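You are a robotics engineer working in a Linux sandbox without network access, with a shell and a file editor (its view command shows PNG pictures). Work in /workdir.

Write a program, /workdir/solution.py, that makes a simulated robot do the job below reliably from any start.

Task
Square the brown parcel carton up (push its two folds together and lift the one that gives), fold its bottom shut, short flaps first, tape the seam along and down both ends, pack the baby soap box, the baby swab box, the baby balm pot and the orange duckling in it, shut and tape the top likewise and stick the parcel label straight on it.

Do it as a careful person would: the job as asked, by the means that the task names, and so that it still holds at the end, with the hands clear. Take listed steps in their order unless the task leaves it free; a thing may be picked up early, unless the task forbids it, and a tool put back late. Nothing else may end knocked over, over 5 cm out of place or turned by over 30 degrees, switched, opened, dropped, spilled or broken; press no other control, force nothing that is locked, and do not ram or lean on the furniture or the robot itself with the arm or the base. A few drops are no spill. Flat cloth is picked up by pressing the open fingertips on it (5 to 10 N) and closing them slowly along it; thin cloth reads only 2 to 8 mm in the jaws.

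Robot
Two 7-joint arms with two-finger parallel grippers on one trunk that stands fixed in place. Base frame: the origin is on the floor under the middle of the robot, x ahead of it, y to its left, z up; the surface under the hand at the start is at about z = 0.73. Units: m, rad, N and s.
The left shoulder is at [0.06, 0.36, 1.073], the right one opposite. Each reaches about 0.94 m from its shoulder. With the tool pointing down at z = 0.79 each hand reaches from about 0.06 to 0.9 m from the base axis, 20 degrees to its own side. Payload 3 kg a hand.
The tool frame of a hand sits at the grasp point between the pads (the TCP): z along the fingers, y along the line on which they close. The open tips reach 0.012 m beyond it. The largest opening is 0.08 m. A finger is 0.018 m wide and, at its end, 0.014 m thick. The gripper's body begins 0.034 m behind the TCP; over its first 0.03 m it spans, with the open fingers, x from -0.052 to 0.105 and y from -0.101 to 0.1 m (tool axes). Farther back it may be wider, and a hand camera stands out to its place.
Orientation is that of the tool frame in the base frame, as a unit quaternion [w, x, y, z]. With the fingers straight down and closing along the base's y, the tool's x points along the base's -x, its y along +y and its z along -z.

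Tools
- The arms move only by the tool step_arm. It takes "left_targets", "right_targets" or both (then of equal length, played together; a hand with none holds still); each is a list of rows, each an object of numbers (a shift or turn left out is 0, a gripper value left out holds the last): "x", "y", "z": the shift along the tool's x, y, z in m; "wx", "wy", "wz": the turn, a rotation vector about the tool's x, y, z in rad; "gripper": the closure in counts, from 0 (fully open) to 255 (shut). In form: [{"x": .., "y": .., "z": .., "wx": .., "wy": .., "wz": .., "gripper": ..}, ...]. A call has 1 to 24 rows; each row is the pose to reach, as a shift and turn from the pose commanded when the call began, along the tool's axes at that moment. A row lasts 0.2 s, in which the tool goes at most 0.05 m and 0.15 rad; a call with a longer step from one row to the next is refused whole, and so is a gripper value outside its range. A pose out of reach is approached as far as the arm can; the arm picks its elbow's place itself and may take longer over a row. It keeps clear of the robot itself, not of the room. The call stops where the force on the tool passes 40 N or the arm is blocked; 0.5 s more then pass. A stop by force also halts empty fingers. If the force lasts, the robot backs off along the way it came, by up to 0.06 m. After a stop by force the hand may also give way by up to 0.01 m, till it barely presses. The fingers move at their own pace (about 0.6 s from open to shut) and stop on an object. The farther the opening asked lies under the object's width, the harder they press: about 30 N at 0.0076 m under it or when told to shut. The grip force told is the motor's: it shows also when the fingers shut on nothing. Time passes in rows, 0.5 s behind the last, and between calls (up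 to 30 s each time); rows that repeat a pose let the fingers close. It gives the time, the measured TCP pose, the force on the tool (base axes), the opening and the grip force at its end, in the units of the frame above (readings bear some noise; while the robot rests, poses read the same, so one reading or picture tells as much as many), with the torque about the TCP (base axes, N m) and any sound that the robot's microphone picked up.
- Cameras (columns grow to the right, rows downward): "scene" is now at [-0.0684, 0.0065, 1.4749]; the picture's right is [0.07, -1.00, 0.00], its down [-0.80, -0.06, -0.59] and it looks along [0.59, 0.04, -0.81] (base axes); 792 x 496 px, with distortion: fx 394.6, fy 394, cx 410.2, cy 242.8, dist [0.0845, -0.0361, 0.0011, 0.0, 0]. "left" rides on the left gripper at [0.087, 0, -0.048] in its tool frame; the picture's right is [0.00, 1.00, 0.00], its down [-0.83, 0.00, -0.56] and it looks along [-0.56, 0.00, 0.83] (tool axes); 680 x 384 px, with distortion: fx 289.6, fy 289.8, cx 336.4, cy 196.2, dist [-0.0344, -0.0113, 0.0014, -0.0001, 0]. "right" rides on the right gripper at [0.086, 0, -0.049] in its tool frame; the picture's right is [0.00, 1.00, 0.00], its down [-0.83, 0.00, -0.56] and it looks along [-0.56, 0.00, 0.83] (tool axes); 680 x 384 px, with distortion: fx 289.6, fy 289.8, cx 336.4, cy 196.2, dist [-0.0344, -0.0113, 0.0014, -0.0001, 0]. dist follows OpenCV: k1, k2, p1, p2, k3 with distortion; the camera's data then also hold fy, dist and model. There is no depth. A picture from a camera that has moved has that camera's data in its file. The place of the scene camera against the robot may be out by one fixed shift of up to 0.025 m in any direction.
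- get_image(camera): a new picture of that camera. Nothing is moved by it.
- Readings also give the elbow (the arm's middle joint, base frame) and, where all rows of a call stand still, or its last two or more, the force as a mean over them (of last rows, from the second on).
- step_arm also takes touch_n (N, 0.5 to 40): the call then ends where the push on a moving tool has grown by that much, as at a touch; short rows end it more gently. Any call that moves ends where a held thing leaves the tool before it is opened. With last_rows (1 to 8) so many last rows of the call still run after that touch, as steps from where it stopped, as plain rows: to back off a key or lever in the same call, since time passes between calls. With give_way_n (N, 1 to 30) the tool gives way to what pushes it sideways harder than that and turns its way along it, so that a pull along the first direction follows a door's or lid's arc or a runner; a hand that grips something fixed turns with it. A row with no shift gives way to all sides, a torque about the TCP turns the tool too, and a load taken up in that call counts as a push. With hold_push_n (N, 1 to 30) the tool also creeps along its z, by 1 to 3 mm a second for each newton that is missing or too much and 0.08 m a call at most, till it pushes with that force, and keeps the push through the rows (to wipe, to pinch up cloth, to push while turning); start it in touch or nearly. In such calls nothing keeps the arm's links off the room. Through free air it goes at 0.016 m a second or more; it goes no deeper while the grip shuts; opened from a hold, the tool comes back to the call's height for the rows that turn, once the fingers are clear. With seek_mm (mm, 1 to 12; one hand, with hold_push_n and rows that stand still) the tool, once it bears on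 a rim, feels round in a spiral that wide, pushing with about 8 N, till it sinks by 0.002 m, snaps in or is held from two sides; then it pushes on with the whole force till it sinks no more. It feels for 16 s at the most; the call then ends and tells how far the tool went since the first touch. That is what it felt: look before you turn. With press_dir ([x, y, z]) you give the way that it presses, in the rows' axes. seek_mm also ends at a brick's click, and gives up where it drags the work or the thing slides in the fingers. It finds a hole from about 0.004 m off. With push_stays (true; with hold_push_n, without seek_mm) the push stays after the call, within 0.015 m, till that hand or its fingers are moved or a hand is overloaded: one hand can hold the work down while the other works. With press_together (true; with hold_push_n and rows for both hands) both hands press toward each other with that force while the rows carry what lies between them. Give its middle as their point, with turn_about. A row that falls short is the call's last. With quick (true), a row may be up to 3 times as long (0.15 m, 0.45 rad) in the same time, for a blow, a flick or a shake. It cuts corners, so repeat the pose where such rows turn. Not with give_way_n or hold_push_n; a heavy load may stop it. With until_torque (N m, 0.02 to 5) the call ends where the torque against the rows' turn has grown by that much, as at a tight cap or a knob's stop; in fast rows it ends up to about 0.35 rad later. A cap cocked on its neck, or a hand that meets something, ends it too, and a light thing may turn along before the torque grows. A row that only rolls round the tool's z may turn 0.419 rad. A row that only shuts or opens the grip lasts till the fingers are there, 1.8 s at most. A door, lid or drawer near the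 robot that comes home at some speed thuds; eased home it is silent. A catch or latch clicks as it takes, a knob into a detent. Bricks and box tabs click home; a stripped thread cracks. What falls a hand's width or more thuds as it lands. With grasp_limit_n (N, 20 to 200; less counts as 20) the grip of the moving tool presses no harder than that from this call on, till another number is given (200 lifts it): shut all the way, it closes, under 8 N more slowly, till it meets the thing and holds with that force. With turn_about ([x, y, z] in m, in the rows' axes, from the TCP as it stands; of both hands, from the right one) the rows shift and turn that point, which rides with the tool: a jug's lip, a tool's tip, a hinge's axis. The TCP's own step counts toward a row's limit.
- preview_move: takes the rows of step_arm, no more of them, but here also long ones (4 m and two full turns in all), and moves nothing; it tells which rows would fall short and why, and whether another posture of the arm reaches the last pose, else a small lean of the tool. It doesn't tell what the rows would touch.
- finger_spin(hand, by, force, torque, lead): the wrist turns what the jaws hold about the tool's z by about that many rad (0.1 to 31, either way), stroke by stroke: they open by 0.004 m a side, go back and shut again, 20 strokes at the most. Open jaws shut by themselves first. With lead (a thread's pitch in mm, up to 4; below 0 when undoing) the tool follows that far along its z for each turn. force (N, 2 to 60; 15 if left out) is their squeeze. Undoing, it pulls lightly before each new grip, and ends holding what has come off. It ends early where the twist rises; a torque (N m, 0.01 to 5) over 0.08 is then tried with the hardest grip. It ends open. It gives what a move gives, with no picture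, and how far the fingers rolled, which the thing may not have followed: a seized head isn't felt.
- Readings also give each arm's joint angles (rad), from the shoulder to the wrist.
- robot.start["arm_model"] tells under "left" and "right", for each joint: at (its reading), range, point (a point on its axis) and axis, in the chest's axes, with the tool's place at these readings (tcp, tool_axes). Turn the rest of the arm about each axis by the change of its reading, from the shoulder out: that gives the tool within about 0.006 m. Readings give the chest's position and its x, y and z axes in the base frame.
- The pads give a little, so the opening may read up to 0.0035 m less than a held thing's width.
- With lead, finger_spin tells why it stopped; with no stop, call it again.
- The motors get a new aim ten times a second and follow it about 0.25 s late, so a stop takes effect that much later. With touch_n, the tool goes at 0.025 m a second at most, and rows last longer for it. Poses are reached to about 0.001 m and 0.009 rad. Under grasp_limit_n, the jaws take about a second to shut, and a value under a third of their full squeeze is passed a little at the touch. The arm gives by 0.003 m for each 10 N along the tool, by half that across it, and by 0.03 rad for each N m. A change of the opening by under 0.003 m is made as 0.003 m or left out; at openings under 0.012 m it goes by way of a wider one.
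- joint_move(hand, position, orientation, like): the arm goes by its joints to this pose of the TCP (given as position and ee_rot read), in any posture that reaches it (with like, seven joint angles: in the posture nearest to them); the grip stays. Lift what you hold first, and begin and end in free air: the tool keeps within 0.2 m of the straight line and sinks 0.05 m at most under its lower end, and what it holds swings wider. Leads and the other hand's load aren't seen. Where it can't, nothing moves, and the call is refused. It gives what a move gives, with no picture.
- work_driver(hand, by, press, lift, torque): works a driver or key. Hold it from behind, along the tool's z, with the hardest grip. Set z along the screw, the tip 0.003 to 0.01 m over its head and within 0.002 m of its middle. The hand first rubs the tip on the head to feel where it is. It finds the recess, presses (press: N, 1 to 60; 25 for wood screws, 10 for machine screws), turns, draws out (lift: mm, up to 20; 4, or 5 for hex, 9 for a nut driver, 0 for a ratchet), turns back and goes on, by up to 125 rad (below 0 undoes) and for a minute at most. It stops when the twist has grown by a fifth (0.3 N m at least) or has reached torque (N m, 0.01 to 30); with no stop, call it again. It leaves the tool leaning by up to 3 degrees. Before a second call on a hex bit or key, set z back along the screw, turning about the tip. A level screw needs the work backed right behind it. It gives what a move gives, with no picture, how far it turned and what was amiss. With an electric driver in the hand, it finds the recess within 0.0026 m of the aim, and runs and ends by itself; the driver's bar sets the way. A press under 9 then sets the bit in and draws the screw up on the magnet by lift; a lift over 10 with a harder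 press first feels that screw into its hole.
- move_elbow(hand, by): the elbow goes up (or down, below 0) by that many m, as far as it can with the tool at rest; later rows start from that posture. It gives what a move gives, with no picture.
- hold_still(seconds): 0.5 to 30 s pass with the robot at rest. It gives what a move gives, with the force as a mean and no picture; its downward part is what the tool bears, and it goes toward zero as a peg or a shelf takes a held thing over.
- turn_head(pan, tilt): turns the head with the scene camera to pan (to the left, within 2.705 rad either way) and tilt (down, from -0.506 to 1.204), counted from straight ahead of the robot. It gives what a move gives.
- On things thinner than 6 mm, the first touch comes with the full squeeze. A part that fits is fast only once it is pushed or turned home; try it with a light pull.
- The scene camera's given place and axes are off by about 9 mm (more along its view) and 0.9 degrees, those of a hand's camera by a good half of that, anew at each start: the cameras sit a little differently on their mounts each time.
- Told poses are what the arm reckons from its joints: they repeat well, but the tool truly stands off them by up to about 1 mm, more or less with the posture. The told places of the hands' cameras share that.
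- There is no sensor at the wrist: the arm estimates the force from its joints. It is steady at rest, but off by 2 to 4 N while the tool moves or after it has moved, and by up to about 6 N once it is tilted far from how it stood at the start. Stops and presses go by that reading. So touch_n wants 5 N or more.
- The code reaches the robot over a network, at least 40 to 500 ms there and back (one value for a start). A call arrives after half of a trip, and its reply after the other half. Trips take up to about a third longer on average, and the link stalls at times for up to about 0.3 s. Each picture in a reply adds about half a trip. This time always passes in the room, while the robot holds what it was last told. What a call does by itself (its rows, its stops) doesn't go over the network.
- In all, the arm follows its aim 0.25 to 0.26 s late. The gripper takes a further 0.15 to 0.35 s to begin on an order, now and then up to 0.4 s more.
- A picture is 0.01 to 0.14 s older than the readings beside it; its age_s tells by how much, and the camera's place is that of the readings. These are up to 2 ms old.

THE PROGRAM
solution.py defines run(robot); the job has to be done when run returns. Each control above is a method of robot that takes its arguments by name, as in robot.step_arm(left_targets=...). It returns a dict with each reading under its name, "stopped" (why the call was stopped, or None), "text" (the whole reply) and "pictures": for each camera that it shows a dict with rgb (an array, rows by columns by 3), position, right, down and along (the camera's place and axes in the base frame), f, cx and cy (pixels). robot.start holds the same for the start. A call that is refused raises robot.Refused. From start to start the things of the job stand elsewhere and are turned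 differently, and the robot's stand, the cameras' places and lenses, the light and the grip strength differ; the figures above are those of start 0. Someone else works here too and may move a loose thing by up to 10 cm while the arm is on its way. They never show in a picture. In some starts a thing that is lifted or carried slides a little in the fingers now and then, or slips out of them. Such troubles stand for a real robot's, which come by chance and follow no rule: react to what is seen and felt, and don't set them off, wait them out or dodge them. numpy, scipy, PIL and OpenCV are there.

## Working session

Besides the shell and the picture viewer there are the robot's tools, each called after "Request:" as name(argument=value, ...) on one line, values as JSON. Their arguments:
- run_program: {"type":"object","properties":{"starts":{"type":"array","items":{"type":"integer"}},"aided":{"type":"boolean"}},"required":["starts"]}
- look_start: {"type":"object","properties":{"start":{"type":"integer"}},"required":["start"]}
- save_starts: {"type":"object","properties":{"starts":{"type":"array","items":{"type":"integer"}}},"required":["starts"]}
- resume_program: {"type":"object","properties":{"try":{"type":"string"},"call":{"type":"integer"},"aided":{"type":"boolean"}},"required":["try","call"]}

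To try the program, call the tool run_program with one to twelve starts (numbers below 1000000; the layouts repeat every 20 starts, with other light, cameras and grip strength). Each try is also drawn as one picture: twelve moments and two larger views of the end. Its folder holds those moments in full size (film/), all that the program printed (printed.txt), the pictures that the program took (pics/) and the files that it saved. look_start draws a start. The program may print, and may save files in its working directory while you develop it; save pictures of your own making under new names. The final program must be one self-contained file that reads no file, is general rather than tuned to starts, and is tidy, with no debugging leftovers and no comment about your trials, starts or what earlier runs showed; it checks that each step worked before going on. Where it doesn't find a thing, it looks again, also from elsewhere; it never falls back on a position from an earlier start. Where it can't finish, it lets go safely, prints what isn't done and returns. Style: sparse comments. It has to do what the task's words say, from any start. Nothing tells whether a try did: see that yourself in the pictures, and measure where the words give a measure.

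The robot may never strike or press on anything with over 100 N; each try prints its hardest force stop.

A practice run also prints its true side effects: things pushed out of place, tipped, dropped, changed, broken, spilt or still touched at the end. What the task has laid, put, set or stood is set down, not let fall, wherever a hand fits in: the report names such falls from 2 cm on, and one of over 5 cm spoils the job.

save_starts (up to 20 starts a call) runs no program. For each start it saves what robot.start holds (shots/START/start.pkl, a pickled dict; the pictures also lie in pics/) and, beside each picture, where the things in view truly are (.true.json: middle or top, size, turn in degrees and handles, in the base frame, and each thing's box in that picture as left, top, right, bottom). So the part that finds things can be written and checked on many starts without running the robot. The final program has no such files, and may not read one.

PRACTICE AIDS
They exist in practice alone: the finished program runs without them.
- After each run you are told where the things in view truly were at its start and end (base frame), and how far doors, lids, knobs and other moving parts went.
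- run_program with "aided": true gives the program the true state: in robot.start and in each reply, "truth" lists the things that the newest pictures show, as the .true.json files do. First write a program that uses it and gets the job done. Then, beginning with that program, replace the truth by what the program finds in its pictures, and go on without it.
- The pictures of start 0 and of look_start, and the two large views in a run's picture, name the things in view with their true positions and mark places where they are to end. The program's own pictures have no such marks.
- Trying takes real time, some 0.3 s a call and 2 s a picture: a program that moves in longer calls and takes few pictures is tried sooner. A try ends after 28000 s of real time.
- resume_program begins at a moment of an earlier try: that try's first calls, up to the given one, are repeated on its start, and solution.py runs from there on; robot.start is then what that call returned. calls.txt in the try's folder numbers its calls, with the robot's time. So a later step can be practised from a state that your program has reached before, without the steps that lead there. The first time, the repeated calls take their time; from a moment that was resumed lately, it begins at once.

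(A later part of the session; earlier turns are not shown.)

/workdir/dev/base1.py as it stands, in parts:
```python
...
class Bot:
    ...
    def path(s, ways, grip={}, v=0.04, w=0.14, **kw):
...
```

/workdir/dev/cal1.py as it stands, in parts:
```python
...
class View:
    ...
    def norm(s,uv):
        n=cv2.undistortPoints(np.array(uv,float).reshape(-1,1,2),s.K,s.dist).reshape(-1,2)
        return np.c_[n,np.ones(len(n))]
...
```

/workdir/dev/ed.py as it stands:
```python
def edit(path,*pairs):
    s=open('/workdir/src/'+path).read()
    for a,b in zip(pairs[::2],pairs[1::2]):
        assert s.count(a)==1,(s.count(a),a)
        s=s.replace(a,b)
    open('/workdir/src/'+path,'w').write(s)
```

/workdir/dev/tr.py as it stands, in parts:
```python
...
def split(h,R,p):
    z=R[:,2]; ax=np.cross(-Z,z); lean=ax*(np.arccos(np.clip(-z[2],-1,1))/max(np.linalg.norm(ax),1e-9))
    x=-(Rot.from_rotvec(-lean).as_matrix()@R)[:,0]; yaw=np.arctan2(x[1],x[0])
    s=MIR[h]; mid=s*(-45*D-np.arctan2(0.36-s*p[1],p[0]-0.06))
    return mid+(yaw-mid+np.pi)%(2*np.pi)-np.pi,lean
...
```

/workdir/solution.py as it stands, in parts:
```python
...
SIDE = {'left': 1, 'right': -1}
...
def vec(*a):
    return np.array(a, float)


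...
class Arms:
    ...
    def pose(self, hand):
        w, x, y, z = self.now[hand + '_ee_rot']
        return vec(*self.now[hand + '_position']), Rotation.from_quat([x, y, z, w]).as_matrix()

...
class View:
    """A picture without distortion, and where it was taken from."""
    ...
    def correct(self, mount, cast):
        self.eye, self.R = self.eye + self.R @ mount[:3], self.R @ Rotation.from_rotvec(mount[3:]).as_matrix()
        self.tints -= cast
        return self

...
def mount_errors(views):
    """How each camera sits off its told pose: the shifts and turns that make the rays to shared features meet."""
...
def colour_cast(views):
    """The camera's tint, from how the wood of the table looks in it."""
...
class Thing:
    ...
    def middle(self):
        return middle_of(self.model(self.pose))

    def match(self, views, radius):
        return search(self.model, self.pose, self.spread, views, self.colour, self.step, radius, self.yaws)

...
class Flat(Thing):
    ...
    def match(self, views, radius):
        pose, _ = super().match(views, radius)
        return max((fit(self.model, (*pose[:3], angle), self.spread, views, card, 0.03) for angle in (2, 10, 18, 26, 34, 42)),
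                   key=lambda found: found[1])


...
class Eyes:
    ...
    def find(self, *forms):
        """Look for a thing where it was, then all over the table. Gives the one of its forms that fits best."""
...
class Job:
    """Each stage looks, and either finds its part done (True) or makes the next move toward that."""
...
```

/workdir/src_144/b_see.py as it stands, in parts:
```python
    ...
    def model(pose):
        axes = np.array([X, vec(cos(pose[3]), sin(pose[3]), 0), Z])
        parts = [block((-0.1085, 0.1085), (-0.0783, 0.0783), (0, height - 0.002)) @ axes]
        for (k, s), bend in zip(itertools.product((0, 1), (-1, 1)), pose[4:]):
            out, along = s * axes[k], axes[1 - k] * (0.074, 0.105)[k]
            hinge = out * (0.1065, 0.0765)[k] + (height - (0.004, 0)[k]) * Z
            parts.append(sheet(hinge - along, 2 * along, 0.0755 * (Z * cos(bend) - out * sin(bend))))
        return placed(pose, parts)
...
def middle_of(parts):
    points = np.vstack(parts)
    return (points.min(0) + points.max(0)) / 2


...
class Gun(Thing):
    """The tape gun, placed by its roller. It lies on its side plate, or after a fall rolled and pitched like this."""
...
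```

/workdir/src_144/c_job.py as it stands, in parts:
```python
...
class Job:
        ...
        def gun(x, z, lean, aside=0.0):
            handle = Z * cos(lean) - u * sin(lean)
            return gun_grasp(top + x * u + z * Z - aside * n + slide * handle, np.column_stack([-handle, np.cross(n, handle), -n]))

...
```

View /tmp/m.png

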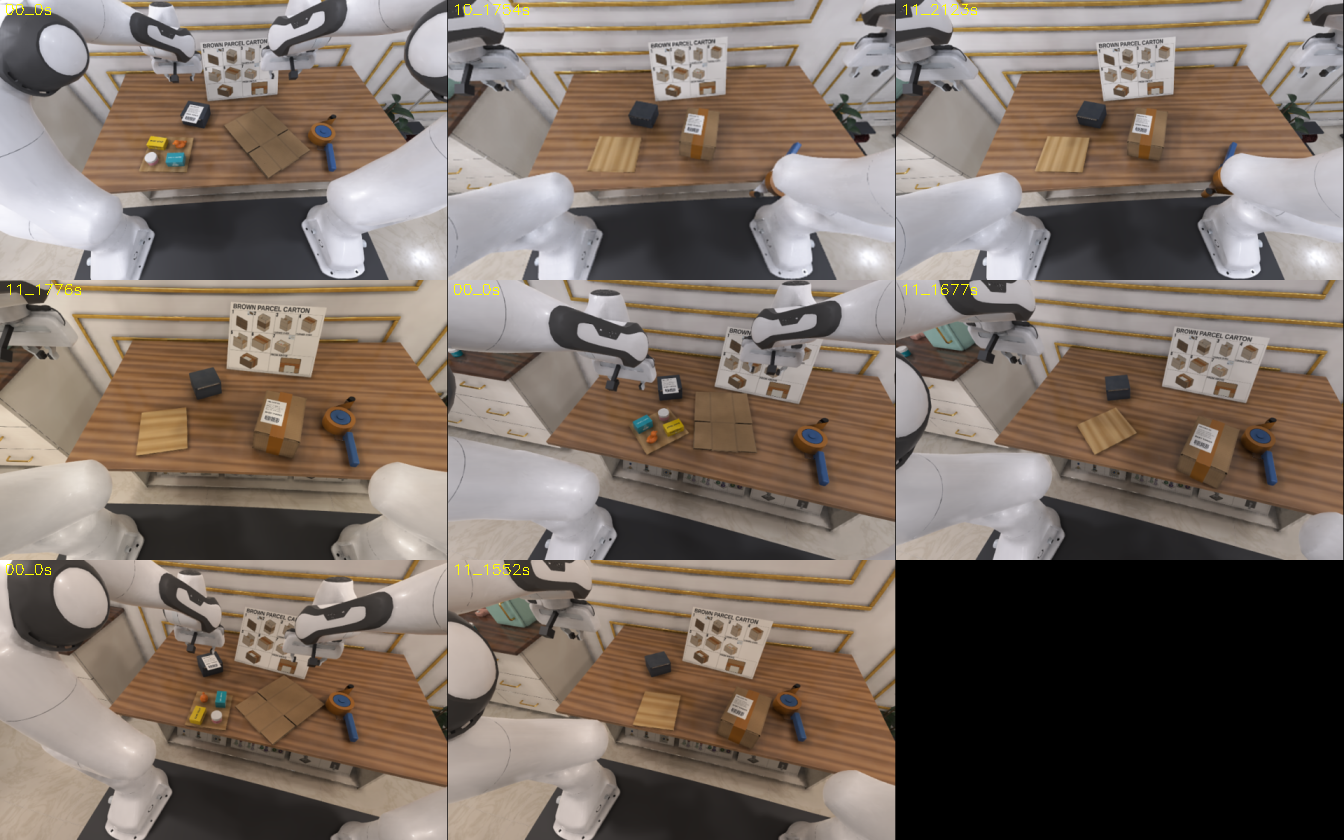

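```bash
cd /workdir; cmp solution.py old/final_144.py && echo same; grep -n "middle_of" src/*.py; cat dev/s273.py; diff src_135/b_see.py src/b_see.py
```

```text
same
src/b_see.py:246:def middle_of(parts):
src/b_see.py:258:        pose[:2] += (middle_of(model(guess)) - middle_of(model(pose)))[:2]
src/b_see.py:363:        return middle_of(self.model(self.pose))
import sys, json, glob, pickle, numpy as np
from PIL import Image
exec(open(sys.argv[1]).read())
class R: start = pickle.load(open(glob.glob('/workdir/shots/*/start.pkl')[0], 'rb'))
for D in sorted(glob.glob('/workdir/runs/' + sys.argv[2] + '/pics/')):
    def load(name):
        d = json.load(open(D + name + '.json'))
        d['rgb'] = np.array(Image.open(D + name + '.png').convert('RGB'))
        return View(name.split('_')[1], d)
    names = [n for n in sorted((f.split('/')[-1][:-4] for f in glob.glob(D + '*.png')), key=lambda n: int(n.split('_')[0])) if not n.startswith('000')][:12]
    sv = [load(n) for n in names]
    m = mount_errors(sv)
    err = {c: (m[c], colour_cast([v for v in sv if v.camera == c])) for c in SIDE}
    sv = [v.correct(*err[v.camera]) for v in sv]
    job = Job(R)
    out = []
    for thing in (job.flat, job.gun):
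        pose, share = thing.match([v for v in sv if v.camera == thing.hand], 0.3)
        out += [thing.name, pose.round(3).tolist(), round(share, 2)]
    print(D.split('/')[-3], *out)
245a246,250
> def middle_of(parts):
>     points = np.vstack(parts)
>     return (points.min(0) + points.max(0)) / 2
> 
> 
252a258
>         pose[:2] += (middle_of(model(guess)) - middle_of(model(pose)))[:2]
357,358c363
<         points = np.vstack(self.model(self.pose))
<         return (points.min(0) + points.max(0)) / 2
---
>         return middle_of(self.model(self.pose))
408c413,417
<         self.pose, self.roll, self.pitch, self.least_share = pose, roll, pitch, 0.38 if roll else FOUND
---
>         self.pose, self.roll, self.pitch, self.on_edge = pose, roll, pitch, abs(roll) == 90
>         self.least_share = 0.38 if roll else FOUND
> 
>     def axes(self):
>         return rot(Z, self.yaw) @ rot(Y, -self.pitch)
411,412c420,421
<         """On the middle line of its handle, if it lies flat."""
<         return placed(self.pose, [vec(x, 0.033, 0.029)])[0]
---
>         """On the middle line of its handle."""
>         return self.model(self.pose)[0].mean(0) + (x + 0.2285) * self.axes() @ X
421c430
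<         return [Gun(self.pose, *lie) for lie in ((180, 0), (-90, 21), (-90, -30), (90, 0))] + [self]
---
>         return [Gun(self.pose, *lie) for lie in ((180, 0), (-90, 21), (-90, -30), (-90, -43), (90, 0))] + [self]
```

```bash
cd /workdir; wc -l src/*.py solution.py; cat mk.sh; grep -n "def search" -A60 src/b_see.py; grep -n "class Gun" -A110 src/b_see.py
```

```text
   262 src/a_core.py
   113 src/aid.py
   561 src/b_see.py
   855 src/c_job.py
    26 src/d_run.py
   129 src/shadow.py
  1704 solution.py
  3650 total
#!/bin/bash
# mk.sh FIRST LAST MAXSET [STATE.pkl]     or: mk.sh final
cd /workdir
if [ "$1" = final ]; then cat src/a_core.py src/b_see.py src/c_job.py src/d_run.py > solution.py
else
  ST=None; BASE=0
  if [ -n "$4" ]; then ST="'$(base64 -w0 $4)'"; BASE=$(basename $4 .pkl | cut -d_ -f3); echo "resume at call $BASE"; fi
  { cat src/a_core.py src/b_see.py src/c_job.py src/d_run.py src/shadow.py; echo "FIRST, LAST, MAXSET, BASE = $1, $2, $3, $BASE"; echo "STATE = $ST"; echo "HOOK = '$(echo "$HOOK" | base64 -w0)'"; } > solution.py
fi
python3 -m py_compile solution.py
251:def search(model, guess, spread, views, colour, step, radius, yaws):
252-    """Try the model all over a square round the guess and refine the best few places."""
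253-    grid = np.arange(-radius, radius + step / 2, step)
254-    shifts = block(grid, grid, (0,))
255-    poses, scores = [], []
256-    for yaw in (guess[2], *yaws):
257-        pose = vec(*guess[:2], yaw, *guess[3:])
258-        pose[:2] += (middle_of(model(guess)) - middle_of(model(pose)))[:2]
259-        parts, score = model(pose), 0
260-        for view in views:
261-            mix, normals = view.outline(parts, 30)
262-            points = mix @ np.vstack(parts)
263-            across = normals @ view.R[:, :2].T * step
264-            blur = round(0.5 * step * view.K[0, 0] / max(view.eye[2] - points[:, 2].mean(), 0.1) + 0.5)
265-            for side in (-1, 1):
266-                score -= side * view.sample(colour, view.project(shifts[:, None] + points + side * across), blur).sum(1)
267-        poses.append(pose + np.pad(shifts[:, :2], ((0, 0), (0, len(pose) - 2))))
268-        scores.append(score + np.zeros(len(shifts)))
269-    poses, scores, fits = np.vstack(poses), np.concatenate(scores), []
270-    for _ in range(3):
271-        pose = poses[np.argmax(scores)]
272-        fits.append(fit(model, pose, spread, views, colour, 2 * step))
273-        scores[(np.linalg.norm(poses[:, :2] - pose[:2], axis=1) < 2.5 * step) & (abs(poses[:, 2] - pose[2]) < 15)] = -np.inf
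274-    return max(fits, key=lambda found: found[1])
275-
276-
277-def mount_errors(views):
278-    """How each camera sits off its told pose: the shifts and turns that make the rays to shared features meet."""
279-    sift, features = cv2.SIFT_create(contrastThreshold=0.012), []
280-    for view in views:
281-        points, marks = sift.detectAndCompute(cv2.cvtColor(view.rgb, cv2.COLOR_RGB2GRAY), None)
282-        features.append((view.rays(np.array([p.pt for p in points]) - 0.25), np.sqrt(marks / marks.sum(1)[:, None]),
283-                         np.array([p.size for p in points])))
284-    pairs = []
285-    for (i, one), (j, two) in itertools.combinations(enumerate(views), 2):
286-        if np.linalg.norm(one.eye - two.eye) < 0.03:
287-            continue
288-        (rays1, marks1, sizes1), (rays2, marks2, sizes2) = features[i], features[j]
289-        planes = np.cross(two.eye - one.eye, rays1 @ one.R.T)
290-        astray = abs(planes @ two.R @ rays2.T) > 0.05 * np.linalg.norm(planes, axis=1)[:, None]
291-        unlike = np.sqrt(np.maximum(2 - 2 * marks1 @ marks2.T, 0)) + 2 * astray
292-        best, (first, second) = unlike.argmin(1), np.partition(unlike, 1)[:, :2].T
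293-        for k in np.nonzero((first < 0.75 * second) & (first < 0.45) & (unlike.argmin(0)[best] == np.arange(len(best))))[0]:
294-            pairs.append((i, j, rays1[k], rays2[best[k]], max(sizes1[k], sizes2[best[k]])))
295-    scales = np.repeat((0.004, 0.007), 3)
296-    cameras = [list(SIDE).index(view.camera) for view in views]
297-    eyes, Rs = np.array([view.eye for view in views]), np.array([view.R for view in views])
298-
299-    def meet(x, i, j, rays1, rays2):
300-        errors = (x.reshape(2, 6) * scales)[cameras]
301-        eye, R = eyes + np.einsum('nij,nj->ni', Rs, errors[:, :3]), Rs @ Rotation.from_rotvec(errors[:, 3:]).as_matrix()
302-        a, b, base = np.einsum('nij,nj->ni', R[i], rays1), np.einsum('nij,nj->ni', R[j], rays2), eye[j] - eye[i]
303-        normal = np.cross(a, b)
304-        sine = np.linalg.norm(normal, axis=1) + 1e-9
305-        far1, far2 = (np.sum(np.cross(base, ray) * normal, 1) / sine ** 2 for ray in (b, a))
306-        return np.sum(base * normal, 1) / sine, far1, far2, eye[i] + a * far1[:, None], sine
307-
308-    *matches, sizes = map(np.array, zip(*pairs))
309-    x = np.zeros(12)
310-    _, far1, far2, points, sine = meet(x, *matches)
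311-    keep = (far1 > 0.15) & (far2 > 0.15) & (abs(points[:, 2] - TABLE - 0.135) < 0.165) & (points[:, 0] < 1.05) & (sine > 0.1)
402:class Gun(Thing):
403-    """The tape gun, placed by its roller. It lies on its side plate, or after a fall rolled and pitched like this."""
404-
405-    def __init__(self, pose, roll=0, pitch=0):
406-        handle = block((-0.293, -0.164), (0.0235, 0.0425), (0.0145, 0.0435))
407-        parts = handle, drum(-0.105, 0.06, 0.0357, (0.056, 0.0561))
408-        if roll:
409-            parts = [part @ (rot(Y, -pitch) @ rot(X, roll)).T for part in (handle, drum(-0.105, 0.06, 0.052, (0.004, 0.055)))]
410-            parts = [part + (*(handle - parts[0]).mean(0)[:2], -np.vstack(parts)[:, 2].min()) for part in parts]
411-        super().__init__('tape gun', 'right', rigid(*parts), blue_or_brown if roll else blue, pose, (0.03, 0.03, 10), 0.012,
412-                         range(-180, 180, 10), [(0, 0.02, 0.4), (150, 0.06, 0.4)] if roll else [(0, 0.02, 0.3)])
413-        self.pose, self.roll, self.pitch, self.on_edge = pose, roll, pitch, abs(roll) == 90
414-        self.least_share = 0.38 if roll else FOUND
415-
416-    def axes(self):
417-        return rot(Z, self.yaw) @ rot(Y, -self.pitch)
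418-
419-    def point(self, x):
420-        """On the middle line of its handle."""
421-        return self.model(self.pose)[0].mean(0) + (x + 0.2285) * self.axes() @ X
422-
423-    def hub(self):
424-        """The top of its roll."""
425-        roll = self.model(self.pose)[1]
426-        return vec(*roll.mean(0)[:2], roll[:, 2].max())
427-
428-    def fallen(self):
429-        """The ways in which it comes to rest. They share its pose."""
430-        return [Gun(self.pose, *lie) for lie in ((180, 0), (-90, 21), (-90, -30), (-90, -43), (90, 0))] + [self]
431-
432-
433-class Flat(Thing):
434-    """The carton as it lies on its side."""
435-
436-    def __init__(self):
437-        super().__init__('carton', 'right', lying_carton, card, (0.36, -0.17, 0, 2), (0.03, 0.03, 10, 2), 0.02,
438-                         range(-60, 61, 10), [(90, 0.17, 0.36), (-30, 0.1, 0.38)])
439-
440-    def match(self, views, radius):
441-        pose, _ = super().match(views, radius)
442-        return max((fit(self.model, (*pose[:3], angle), self.spread, views, card, 0.03) for angle in (2, 10, 18, 26, 34, 42)),
443-                   key=lambda found: found[1])
444-
445-
446-class Box(Thing):
447-    """The squared carton, standing with its upper hinges at the given height."""
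448-
449-    def __init__(self, height):
450-        self.height = height
451-        super().__init__('carton', 'right', standing_carton(height), card, (0, 0, 0, 90, 0, 0, 0, 0),
452-                         (0.03, 0.03, 10, 3, 8, 8, 8, 8), 0.015, range(0, 180, 15),
453-                         [(yaw, 0.21, 0.27 + height / 2) for yaw in (135, -45)])
454-
455-    @property
456-    def rim(self):
457-        return self.place + (TABLE + self.height) * Z
458-
459-    @property
460-    def shorts(self):
461-        return self.pose[4:6]
462-
463-    @property
464-    def longs(self):
465-        return self.pose[6:]
466-
467-    def toward(self, way):
468-        """Its long and its short axis, each pointing that way."""
469-        return [axis if axis @ way >= 0 else -axis for axis in rot(Z, self.yaw).T[:2]]
470-
471-    def bend(self, side):
472-        """The inward bend of the flap on that side."""
473-        return self.pose[4 + np.argmax(np.outer((side @ rot(Z, self.yaw))[:2], (-1, 1)))]
474-
475-    def patch(self, xs, ys, zs):
476-        """Points along its axes, from the middle of its rim."""
477-        return self.rim + block(xs, ys, zs) @ rot(Z, self.yaw).T
478-
479-    def seam(self, above=0.0):
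480-        return self.patch(np.linspace(-0.1, 0.1, 21), (-0.008, 0.008), (0.002 + above,))
481-
482-    def match(self, views, radius):
483-        pose, share = super().match(views, radius)
484-        if abs(wrap(pose[2] - self.yaw)) > 90:
485-            pose = vec(*pose[:2], pose[2] + 180, *pose[[3, 5, 4, 7, 6]])
486-
487-        def support(k, bend):
488-            parts = self.model(np.r_[pose[:k], bend, pose[k + 1:]])
489-            return sum(v.cover(parts, card) + 3.5 * v.edge(parts[k - 3][[2, 7]]) for v in views) - 6 * abs(bend - pose[k])
490-
491-        for k in range(4, 8):
492-            pose[k] = max((pose[k], *range(-70, 91, 4)), key=lambda bend: support(k, bend))
493-        return fit(self.model, pose, self.spread, views, card, 0.012)
494-
495-
496-class Eyes:
497-    """Finds things by fitting their shapes to the pictures of the hands' cameras."""
498-
499-    def __init__(self, arms):
500-        self.arms = arms
501-        self.errors = {}
502-        self.doubted = vec(0, 0, 0)
503-
504-    def snap(self, camera):
505-        view = View(camera, self.arms.robot.get_image(camera=camera)['pictures'][camera])
506-        return view.correct(*self.errors[camera]) if self.errors else view
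507-
508-    def look(self, hand, point, yaw, offset, height):
509-        """Take a picture of the point from that far back along yaw and that high."""
510-        R = down(yaw, 28 - np.degrees(np.arctan2(offset, height)))
511-        tcp = point - offset * rot(Z, yaw) @ X + height * Z - R @ vec(0.087, 0, -0.048)
512-        self.arms.rest('left' if hand == 'right' else 'right')
```

```bash
cd /workdir; sed -n 330,401p src/b_see.py; sed -n 512,561p src/b_see.py; grep -n "gun_home\|def plan\|def survey" src/c_job.py
```

```text
    table = warm & (a - b > np.percentile((a - b)[warm], 65) - 0.04)
    return vec(np.median(a[table]) - 0.245, np.median(b[table]) - 0.26)


def border(views, start, way, along):
    """How far from start, going that way, the table top begins."""
    steps = np.arange(0, 0.45, 0.002)
    points = start + steps[:, None, None] * way + np.linspace(-1, 1, 21)[:, None] * along
    total = np.zeros(len(steps))
    for view in views:
        pixels = view.project(points)
        total += (view.sample(wood, pixels) * (pixels[..., 1] < 280)).sum(1)
    return steps[np.argmin(np.cumsum(total))]


class Thing:
    """What a thing looks like, how to look at it (yaw, offset, height), and its pose as last seen."""
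    least_share = FOUND

    def __init__(self, name, hand, model, colour, pose, spread, step, yaws, vantages):
        self.name, self.hand, self.model, self.colour = name, hand, model, colour
        self.pose, self.spread, self.step, self.yaws, self.vantages = vec(*pose), vec(*spread), step, yaws, vantages
        self.views, self.seen_at = [], None

    @property
    def place(self):
        return vec(self.pose[0], self.pose[1], 0)

    @property
    def yaw(self):
        return self.pose[2]

    def middle(self):
        return middle_of(self.model(self.pose))

    def match(self, views, radius):
        return search(self.model, self.pose, self.spread, views, self.colour, self.step, radius, self.yaws)

    def shows(self, colour, points):
        """The share of the points that have the colour, in the one of its last views that shows them best."""
        return max(view.share(colour, points) for view in self.views)


class Gift(Thing):
    """It stands on the board, or beside it on the table."""

    def __init__(self, name, parts, colour, yaws, **packing):
        super().__init__(name, 'left', lambda pose: [part + self.foot(pose) * Z for part in placed(pose, parts)], colour,
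                         (0.5, 0.15, 0), (0.02, 0.02, 30), 0.008, yaws, [(-45, 0.02, 0.3)])
        self.parts, self.packing = parts, packing
        self.length, self.width, self.height = abs(np.vstack(parts)).max(0)
        self.board, self.lifted, self.rounding, self.roll, self.spare, self.blocked = None, False, 0, 90, {}, []
        self.__dict__.update(packing)

    def toppled(self):
        """The same gift, fallen over sideways or back onto its feet."""
        parts = [part @ rot(X, self.roll).T for part in self.parts]
        low, high = np.vstack(parts).min(0), np.vstack(parts).max(0)
        widths = {turn: np.ptp(np.vstack(parts) @ rot(Z, turn) @ Y) for turn in range(0, 180, 15)}
        holds = {0: widths[0]} if 0 in self.holds else self.holds
        spare = {turn: width for turn, width in widths.items() if width < 0.07}
        return Gift(self.name, [part - (0, (low[1] + high[1]) / 2, low[2]) for part in parts], self.colour, range(0, 360, 30),
                    **dict(self.packing, holds=holds, spare=spare, rounding=0, roll=-self.roll, board=self.board,
                           lifted=True, pose=self.pose.copy()))

    def foot(self, pose):
        return BOARD if self.board is None or clearance(vec(*pose[:2], TABLE)[None], [self.board]) < 0 else 0.0

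    def column(self):
        return self.place, self.yaw, self.length, self.width, TABLE + self.foot(self.pose) + self.height, self.rounding


        self.arms.rest('left' if hand == 'right' else 'right')
        self.arms.travel({hand: within_reach(hand, (tcp, R), 0.3)}, grip=OPEN if self.arms.opening(hand) < 0.07 else None)
        return self.snap(hand)

    def survey(self):
        """Look over the table from all sides, and learn the cameras' errors from it."""
        self.errors, views = {}, []
        self.arms.rest()
        for hand, stops in SURVEY.items():
            for x, y, yaw, tilt in stops:
                self.arms.travel({hand: (vec(x, y, CLEAR), down(yaw, tilt))})
                views.append(self.snap(hand))
            self.arms.rest(hand)
        mounts = mount_errors(views)
        self.errors = {c: (mounts[c], colour_cast([v for v in views if v.camera == c])) for c in SIDE}
        return [view.correct(*self.errors[view.camera]) for view in views]

    def find(self, *forms):
        """Look for a thing where it was, then all over the table. Gives the one of its forms that fits best."""
        first, hand = forms[0], forms[0].hand
        if first.seen_at == self.arms.now['time_s']:
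            return first
        yaw, offset, height = first.vantages[0]
        usual, other = first.vantages, [(yaw - 45 * SIDE[hand], max(offset, 0.16), height), *first.vantages[1:]]
        for wide in (False, False, True, False, False, False):
            aim = first.middle()
            if wide:
                views = [self.look(hand, vec(x, y, TABLE), yaw * SIDE[hand], 0.05, 0.47)
                         for x, y in (aim[:2], (0.62, -0.08)) for yaw in (0, -90)]
            else:
                views = [self.look(hand, aim, *vantage) for vantage in usual]
            pose, share, thing = max(((*form.match(views, 0.65 if wide else 0.12), form) for form in forms), key=lambda m: m[1])
            if share > (0.3 if wide else thing.least_share):
                thing.pose[:], thing.views, first = pose, views, thing
                if not wide and np.linalg.norm((thing.middle() - aim)[:2]) < 0.05:
                    thing.seen_at = self.arms.now['time_s']
                    return thing
            elif not wide:
                usual, other = other, usual
        raise Setback('the %s is not to be found' % first.name)

    def confirm(self, thing, *cameras):
        """A last look from where the hands are now: the thing must still be in its place."""
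        views = [self.snap(camera) for camera in cameras]
        _, here = fit(thing.model, thing.pose, 0.1 * thing.spread, views, thing.colour, 0.008)
        pose, there = Thing.match(thing, views, 0.12)
        moved = there > here + 0.1 and np.linalg.norm(pose[:2] - thing.pose[:2]) > 0.012
        if moved and np.linalg.norm(thing.place - self.doubted) > 0.005:
            self.doubted = thing.place
            raise Setback('the %s has been moved' % thing.name)
98:                ('put the tape gun back', lambda: self.lay_gun(self.gun_home))]
121:    def plan(self):
149:        self.gun_home = self.gun.pose.copy()
150:        self.gun_park = vec(max(0.65, self.edge + 0.32), max(min(self.spot[1] - 0.5, self.gun_home[1]), end + 0.06), 0)
802:        if self.bring(box, -15, vec(self.flip_spot[0], max(self.spot[1], self.gun_home[1] + 0.25), 0), 0.004):
```

```bash
cd /workdir; sed -n 1,175p src/c_job.py; nproc; ls runs | tail -30
```

```text
def together(*steps):
    return {h: [step[h] for step in steps] for h in steps[0]}


def gun_grasp(roller, R):
    """The gun's x runs from the handle to the roller. The hand all but rests on the handle, so that the gun cannot sag."""
    return roller + R @ vec(-0.181, 0.033, 0), R @ down(0, -18)


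def clamp(point, axis, half, pitch, roll=0.0):
    """Open fingertips on two opposite walls."""
    poses = {}
    for h, s in SIDE.items():
        n = s * rot(Z, axis) @ X
        up = rot(s * n, roll) @ Z
        R = frame(-n * cos(pitch) - up * sin(pitch), n * sin(pitch) - up * cos(pitch))
        poses[h] = point + n * (half + TIP * cos(pitch) + 0.009 * abs(sin(pitch))), R
    return poses


def hand_shape(pose, opening):
    fingers = [block((-0.009, 0, 0.009), (-opening / 2 - thick, opening / 2 + thick), (z,))
               for thick, z in ((0.014, TIP), (0.02, -0.01), (0.026, -0.034))]
    body = block((-0.019, 0.019), np.linspace(-0.1, 0.1, 15), (-0.035, -0.05, -0.07, -0.1, -0.15))
    bracket = block((-0.054, 0.07, 0.1), np.linspace(-0.02, 0.02, 5), (-0.05, -0.06, -0.07, -0.085))
    return pose[0] + np.vstack([*fingers, body, bracket, drum(0, 0, 0.044, (-0.12, -0.18, -0.25))]) @ pose[1].T


def open_carton(place, yaw):
    return [(place, yaw, 0.16, 0.075, TABLE + 0.165, 0), (place, yaw, 0.105, 0.126, TABLE + 0.17, 0)]


def make_gifts():
    """Packed in two stacks. holds: the hand's turns against a gift, and its width there; level: the TCP's height on it."""
    duckling = (egg(vec(-0.0005, 0, 0.012), vec(0.026, 0.0196, 0.0145)), egg(vec(0.0125, 0, 0.034), 0.012),
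                egg(vec(0.027, 0, 0.033), 0.004), egg(vec(-0.027, 0, 0.023), 0.005))
    return [Gift('baby soap box', [block((-0.04, 0.04), (-0.026, 0.026), (0, 0.032))], yellow, range(0, 180, 30),
                 holds={0: 0.052, -10: 0.055, 10: 0.055}, level=0.03, inset=0.004, tilt=28, side=-1, across=0.031),
            Gift('baby swab box', [block((-0.037, 0.037), (-0.024, 0.024), (0, 0.042))], teal, range(0, 180, 30),
                 holds={90: 0.074}, spare={0: 0.048}, level=0.04, inset=0.008, tilt=30, side=1, across=0.044),
            Gift('baby balm pot', [drum(0, 0, 0.0255, (0, 0.04))], pale, (), rounding=0.025,
                 holds=dict.fromkeys(range(0, 180, 15), 0.051), level=0.034, inset=0, tilt=24, side=-1, across=0.026),
            Gift('orange duckling', duckling, orange, range(0, 360, 45), rounding=0.019, roll=119,
                 holds={0: 0.04, -15: 0.041, 15: 0.041, -30: 0.044, 30: 0.044},
                 level=0.019, inset=0.001, tilt=25, side=1, across=0.04)]


def grasps(gift, to_pack=True):
    """The ways in which the left hand can take the gift: the strain on the arm, the hand's shape, pose and width."""
    ways = []
    holds, tilts = (gift.holds, [gift.tilt]) if to_pack else ({**gift.holds, **gift.spare}, [0, gift.tilt])
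    for (turn, width), half, tilt in itertools.product(holds.items(), (0, 180), tilts):
        yaw = gift.yaw + turn + half
        pose = gift.place + gift.inset * rot(Z, yaw) @ X + (TABLE + gift.foot(gift.pose) + gift.level) * Z, down(yaw, tilt)
        (_, reach, bend), nearest = posture('left', pose), posture('left', at_height(pose, 0.92))[1]
        roll = abs(wrist_roll('left', pose) + 45)
        strain = np.maximum(0, ((roll - 140) / 20, (reach - 0.69) / 0.02, (0.25 - nearest) / 0.03, -bend / 0.3)).sum()
        strain += 3 * sum(np.linalg.norm(p - pose[0]) < 0.006 and np.linalg.norm(R - pose[1]) < 0.2 for p, R in gift.blocked)
        askew = np.clip(width - min(gift.holds.values()), 0, 0.005)
        ways.append((0.01 * strain + askew, hand_shape(pose, min(0.08, width + 0.012)), pose, width))
    return ways


def best_grasp(ways, columns, shift=0.0):
    """The room round the hand, there and on through the shift, less the strain; the pose; the width."""
    stops = np.array([0 * Z, shift / 2 + 0.07 * Z, shift + 0 * Z])[:, None]
    return max(((min(clearance(np.vstack(shape + stops), columns), 0.015) - strain, pose, width)
                for strain, shape, pose, width in ways), key=lambda way: way[0])


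class Job:
    """Each stage looks, and either finds its part done (True) or makes the next move toward that."""

    def __init__(self, robot):
        self.arms = Arms(robot)
        self.eyes = Eyes(self.arms)
        self.move, self.travel, self.find = self.arms.move, self.arms.travel, self.eyes.find
        self.flat, self.inverted, self.upright = Flat(), Box(0.1865), Box(0.1135)
        self.carton, self.gifts = self.flat, make_gifts()
        self.gun = Gun(vec(0.65, -0.55, 0))
        self.label = Thing('parcel label', 'left', lying_label(0.075), white, (0.65, 0.2, 0), (0.02, 0.02, 30), 0.01,
                           range(-80, 81, 20), [(-20, 0.08, 0.25)])
        self.armed, self.gun_fell, self.taken_from = False, False, None

    def stages(self):
        closing = (('fold the %s shut', self.shut), ('tape the %s', self.seal))
        return [('look over the table', self.plan),
                ('lay the tape gun aside', lambda: self.lay_gun(self.gun_park)),
                ('square the carton up', self.square),
                *[(words % 'bottom', stage) for words, stage in closing],
                ('turn the carton over', self.turn_over),
                ('open the top', self.open_up),
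                *[('pack the ' + gift.name, lambda k=k: self.pack(k)) for k, gift in enumerate(self.gifts)],
                *[(words % 'top', stage) for words, stage in closing],
                ('stick the label on', self.stick),
                ('put the tape gun back', lambda: self.lay_gun(self.gun_home))]

    def let_go(self):
        """Set down whatever is held and lift the hands away."""
        self.arms.wait()
        if self.armed and self.arms.opening('right') > 0.015:
            with suppress(Setback):
                self.arms.rise(['right'], 0.98, speed=0.08)
                self.put_gun(self.gun_park)
        if self.armed:
            self.gun.pose[:], self.gun_fell = (*self.arms.pose('right')[0][:2] + (0.22, 0), 0), True
        if self.taken_from and self.arms.opening('left') > 0.02:
            with suppress(Setback):
                self.set_down(self.taken_from)
        self.armed, self.taken_from = False, None
        for hand in SIDE:
            if self.arms.now[hand + '_grip_force'] > 5 and self.arms.opening(hand) > 0.002:
                with suppress(Setback):
                    self.move({hand: at_height(self.arms.aim[hand], TABLE + TIP)}, speed=0.025, touch_n=6)
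                self.arms.grip(hand, counts(self.arms.opening(hand) + 0.014))
        with suppress(Setback):
            self.arms.withdraw()

    def plan(self):
        """Find the things, and choose where to work: in reach of both arms, clear of the table's edge and the gifts."""
        views = self.eyes.survey()
        for thing in (self.flat, self.gun, self.label, *self.gifts):
            nearby = thing in self.gifts[1:]
            if nearby:
                thing.pose[:2] = self.gifts[0].pose[:2]
            pose, share = thing.match([v for v in views if v.camera == thing.hand], 0.2 if nearby else 0.3)
            if share > FOUND:
                thing.pose = pose
            else:
                self.find(thing)
        self.edge = 0.1 + border(views, vec(0.1, -0.15, TABLE), X, 0.35 * Y)
        end = -1.1 + border(views, vec(0.55, -1.1, TABLE), Y, 0.12 * X)
        middle, size, yaw = cv2.minAreaRect(np.float32([gift.pose[:2] for gift in self.gifts]))
        self.board = vec(*middle, 0), yaw, size[0] / 2 + 0.052, size[1] / 2 + 0.052, TABLE + BOARD, 0
        for gift in self.gifts:
            gift.board = self.board

        def first_clear(places):
            return next((p for p in places if clearance(p[None], [self.board]) > 0.15), places[-1])

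        self.spot = first_clear([vec(max(0.46, self.edge + 0.105), y, 0) for y in np.arange(-0.16, -0.32, -0.005)])
        self.tape_spot = first_clear([vec(0.06, -0.36, 0) + 0.475 * rot(Z, a) @ X for a in range(25, 5, -1)])
        self.flip_spot = vec(max(0.48, self.edge + 0.11), self.spot[1], 0)
        while clearance(self.flip_spot + block((-0.1, 0, 0.1), (0.1,), (0,)), [self.board]) < 0.1 and self.flip_spot[1] > -0.32:
            self.flip_spot[1] -= 0.01
        self.inverted.pose[:3] = *self.spot[:2], 90
        self.gun_home = self.gun.pose.copy()
        self.gun_park = vec(max(0.65, self.edge + 0.32), max(min(self.spot[1] - 0.5, self.gun_home[1]), end + 0.06), 0)
        return True

    def obstacles(self, gifts):
        """The feeder, its label and these gifts."""
        place, yaw = self.label.place, self.label.yaw
        return [(place + 0.026 * rot(Z, yaw) @ X, yaw, 0.06, 0.06, TABLE + 0.075, 0),
                (place, yaw, 0.057, 0.038, TABLE + 0.075, 0), *[gift.column() for gift in gifts]]

    # The tape gun

    def lay_gun(self, pose):
        gun = self.find(*self.gun.fallen()) if self.gun_fell else self.find(self.gun)
        if not gun.roll and np.linalg.norm(gun.pose[:2] - pose[:2]) < 0.015 and abs(wrap(gun.yaw - pose[2])) < 6:
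            self.gun_fell = False
            self.arms.rest()
            return True
        if gun.on_edge and posture('right', (gun.hub(), gun.axes() @ down(0)))[1] < 0.24:
            self.pull_clear(gun)
        elif gun.on_edge:
            self.tip_over(gun)
        elif self.gun_fell and self.hemmed_in(gun):
            ahead, aside, _ = gun.hub() - self.tape_spot
            if ahead < -0.12 and aside > -0.18:
                self.bring(self.carton, self.carton.yaw, self.tape_spot + 0.1 * X, 0.004)
            else:
2
134_start258
134_start259
135_start250
136_start260
136_start261
136_start262
136_start263
136_start264
136_start265
136_start266
136_start267
136_start268
136_start269
137_start269
138_start269
139_start269
140_start269
141_start269
142_start269
143_start269
144_start270
144_start271
144_start272
144_start273
144_start274
144_start275
144_start276
144_start277
144_start278
144_start279
```

```bash
cd /workdir; python3 - <<'E'
import sys
sys.path.insert(0,'dev')
from ed import edit
edit('c_job.py', "self.gun_home = self.gun.pose.copy()", "self.gun_home = self.find(self.gun).pose.copy()")
E
./mk.sh final; diff old/final_144.py solution.py; cat src/d_run.py; sed -n 175,215p src/c_job.py; grep -l -i "gun" runs/144_start27*/printed.txt | head -3; cat runs/144_start273/printed.txt
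```

```text
972c972
<         self.gun_home = self.gun.pose.copy()
---
>         self.gun_home = self.find(self.gun).pose.copy()


def carry_out(job, what, stage):
    setbacks = 0
    for _ in range(16):
        try:
            if stage():
                return True
        except Exception as setback:
            print('While trying to %s: %s' % (what, setback))
            setbacks += 1
            job.let_go()
            if setbacks == PATIENCE:
                break
    return False


def run(robot):
    job = Job(robot)
    stages = job.stages()
    for k, (what, stage) in enumerate(stages):
        if not carry_out(job, what, stage):
            job.let_go()
            print('Not done:', '; '.join(what for what, _ in stages[k:]))
            return
    print('The parcel is packed, taped and labelled.')
            else:
                self.drag(gun)
        elif gun.roll:
            self.upend(gun)
        else:
            self.take_gun()
            self.put_gun(pose)

    def take_gun(self):
        gun = self.find(self.gun)
        grasp = gun_grasp(gun.place + (TABLE + 0.029) * Z, rot(Z, gun.yaw))
        self.travel({'right': shifted(grasp, 0.06 * Z)}, grip=70)
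        self.eyes.confirm(gun, 'right')
        self.move({'right': grasp}, speed=0.06)
        if abs(self.arms.grip('right', SHUT) - 0.022) > 0.004:
            raise Setback('the gun is not in the hand')
        self.armed = True
        self.move({'right': shifted(grasp, 0.1 * Z)}, speed=0.08)

    def put_gun(self, pose):
        grasp = gun_grasp(vec(pose[0], pose[1], TABLE + 0.029), rot(Z, pose[2]))
        if self.gun_fell:
            beside = self.arms.aim['right'][0][1] < self.tape_spot[1] - 0.3
            self.arms.carry('right', shifted(grasp, 0.08 * Z), 0.85 if beside else CLEAR, speed=0.15)
        self.move({'right': shifted(grasp, 0.08 * Z)}, speed=0.2, spin=40)
        self.move({'right': shifted(grasp, 0.018 * Z)}, speed=0.05)
        self.move({'right': shifted(grasp, 0.002 * Z)}, speed=0.02, touch_n=12)
        self.arms.grip('right', 70)
        self.gun.pose, self.armed = pose.copy(), False
        self.move({'right': shifted(grasp, 0.15 * Z)})

    def standing(self):
        box = self.carton
        return [] if box is self.flat else [(box.place, box.yaw, 0.11, 0.08, box.rim[2] + 0.06, 0)]

    def hemmed_in(self, gun):
        """Its handle is out of reach, or too near the carton or what stands at the back of the table."""
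        back = vec(self.edge + 0.78, 0, 0), 0, 0.3, 0.47, 1.0, 0
        hands = [(gun.point(x), down(gun.yaw, -18)) for x in (-0.18, -0.27)]
        return any(clearance(hand_shape(pose, 0.06), [back, *self.standing()]) < 0.01 or posture('right', pose)[1] > 0.69
                   for pose in hands)
runs/144_start273/printed.txt
runs/144_start279/printed.txt
While trying to lay the tape gun aside: stopped in row 5 (right hand): the held thing left the tool; the commanded pose is now the measured one
While trying to tape the bottom: stopped in row 3 (right hand): the held thing left the tool; the commanded pose is now the measured one
While trying to pack the baby soap box: stopped in row 4 (left hand): the held thing left the tool; the commanded pose is now the measured one
While trying to put the tape gun back: the tape gun has been moved
While trying to put the tape gun back: the tape gun has been moved
Not done: put the tape gun back
```

```bash
cd /workdir; cat > dev/g273.py <<'E'
import sys, json, glob, pickle, numpy as np
from PIL import Image
exec(open('solution.py').read())
class R: start = pickle.load(open(glob.glob('/workdir/shots/*/start.pkl')[0], 'rb'))
D='/workdir/runs/144_start273/pics/'
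def load(name):
    d = json.load(open(D + name + '.json'))
    d['rgb'] = np.array(Image.open(D + name + '.png').convert('RGB'))
    return View(name.split('_')[1], d)
alln=[n for n in sorted((f.split('/')[-1][:-4] for f in glob.glob(D + '*.png')), key=lambda n: int(n.split('_')[0])) if not n.startswith('000')]
print(alln[:18])
sv = [load(n) for n in alln[:12]]
m = mount_errors(sv)
err = {c: (m[c], colour_cast([v for v in sv if v.camera == c])) for c in SIDE}
sv = [v.correct(*err[v.camera]) for v in sv]
job = Job(R)
g=job.gun
g.pose[:],sh=g.match([v for v in sv if v.camera=='right'],0.3); print('survey',g.pose.round(3),sh)
for n in alln[12:15]:
    v=load(n).correct(*err[n.split('_')[1]])
    aim=g.middle(); g.pose[:],sh=g.match([v],0.12); print(n,g.pose.round(3),round(sh,2),'shift',np.linalg.norm((g.middle()-aim)[:2]).round(3))
E
python3 dev/g273.py; df -h /workdir | tail -1
```

```text
['006_right', '008_right', '011_right', '013_right', '016_right', '019_right', '023_left', '025_left', '027_left', '030_left', '032_left', '035_left', '040_right', '045_right', '048_right', '051_right', '053_right', '056_right']
survey [ 1.13000e-01 -3.81000e-01  1.67021e+02] 0.9447513812154696
040_right [  0.542  -0.55  -13.315] 0.98 shift 0.096
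045_right [ 1.14000e-01 -3.80000e-01  1.66732e+02] 1.0 shift 0.095
048_right [  0.541  -0.551 -13.444] 0.98 shift 0.095
/dev/vda        252G  2.6G   79G   4% /
```

```bash
cd /workdir; python3 - <<'E'
import sys
sys.path.insert(0,'dev')
from ed import edit
edit('b_see.py',
'''def search(model, guess, spread, views, colour, step, radius, yaws):
    """Try the model all over a square round the guess and refine the best few places."""''',
'''def search(model, guesses, spread, views, colour, step, radius):
    """Try the model all over a square round each guess and refine the best few places."""''')
edit('b_see.py',
'''    for yaw in (guess[2], *yaws):
        pose = vec(*guess[:2], yaw, *guess[3:])
        pose[:2] += (middle_of(model(guess)) - middle_of(model(pose)))[:2]
''', '''    for pose in guesses:
''')
edit('b_see.py',
'''    def match(self, views, radius):
        return search(self.model, self.pose, self.spread, views, self.colour, self.step, radius, self.yaws)
''',
'''    def guesses(self):
        return [vec(*self.pose[:2], yaw, *self.pose[3:]) for yaw in (self.yaw, *self.yaws)]

    def match(self, views, radius):
        return search(self.model, self.guesses(), self.spread, views, self.colour, self.step, radius)
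''')
edit('b_see.py',
'''        return [Gun(self.pose, *lie) for lie in ((180, 0), (-90, 21), (-90, -30), (-90, -43), (90, 0))] + [self]
''',
'''        return [FallenGun(self.pose, *lie) for lie in ((180, 0), (-90, 21), (-90, -30), (-90, -43), (90, 0), (0, 0))]


class FallenGun(Gun):
    """It may have spun about its middle."""

    def guesses(self):
        return [pose + (*(self.middle() - middle_of(self.model(pose)))[:2], 0) for pose in super().guesses()]
''')
E
./mk.sh final; diff old/final_144.py solution.py; grep -n "search(\|fallen()\|self\.gun\b" src/b_see.py src/c_job.py; python3 dev/g273.py
```

```text
513,514c513,514
< def search(model, guess, spread, views, colour, step, radius, yaws):
<     """Try the model all over a square round the guess and refine the best few places."""
---
> def search(model, guesses, spread, views, colour, step, radius):
>     """Try the model all over a square round each guess and refine the best few places."""
518,520c518
<     for yaw in (guess[2], *yaws):
<         pose = vec(*guess[:2], yaw, *guess[3:])
<         pose[:2] += (middle_of(model(guess)) - middle_of(model(pose)))[:2]
---
>     for pose in guesses:
626a625,627
>     def guesses(self):
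>         return [vec(*self.pose[:2], yaw, *self.pose[3:]) for yaw in (self.yaw, *self.yaws)]
> 
628c629
<         return search(self.model, self.pose, self.spread, views, self.colour, self.step, radius, self.yaws)
---
>         return search(self.model, self.guesses(), self.spread, views, self.colour, self.step, radius)
692c693,700
<         return [Gun(self.pose, *lie) for lie in ((180, 0), (-90, 21), (-90, -30), (-90, -43), (90, 0))] + [self]
---
>         return [FallenGun(self.pose, *lie) for lie in ((180, 0), (-90, 21), (-90, -30), (-90, -43), (90, 0), (0, 0))]
> 
> 
> class FallenGun(Gun):
>     """It may have spun about its middle."""
> 
>     def guesses(self):
>         return [pose + (*(self.middle() - middle_of(self.model(pose)))[:2], 0) for pose in super().guesses()]
972c980
<         self.gun_home = self.gun.pose.copy()
---
>         self.gun_home = self.find(self.gun).pose.copy()
src/b_see.py:251:def search(model, guesses, spread, views, colour, step, radius):
src/b_see.py:367:        return search(self.model, self.guesses(), self.spread, views, self.colour, self.step, radius)
src/c_job.py:82:        self.gun = Gun(vec(0.65, -0.55, 0))
src/c_job.py:108:            self.gun.pose[:], self.gun_fell = (*self.arms.pose('right')[0][:2] + (0.22, 0), 0), True
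src/c_job.py:124:        for thing in (self.flat, self.gun, self.label, *self.gifts):
src/c_job.py:149:        self.gun_home = self.find(self.gun).pose.copy()
src/c_job.py:162:        gun = self.find(*self.gun.fallen()) if self.gun_fell else self.find(self.gun)
src/c_job.py:184:        gun = self.find(self.gun)
src/c_job.py:203:        self.gun.pose, self.armed = pose.copy(), False
src/c_job.py:796:        pose, share = search(lying_label(box.height + 0.002), (*middle[:2], box.yaw), self.label.spread, box.views, white,
['006_right', '008_right', '011_right', '013_right', '016_right', '019_right', '023_left', '025_left', '027_left', '030_left', '032_left', '035_left', '040_right', '045_right', '048_right', '051_right', '053_right', '056_right']
survey [  0.543  -0.548 -13.041] 0.902027027027027
040_right [  0.542  -0.55  -13.323] 0.98 shift 0.002
045_right [  0.543  -0.55  -13.291] 0.98 shift 0.002
048_right [  0.541  -0.551 -13.451] 0.98 shift 0.002
```

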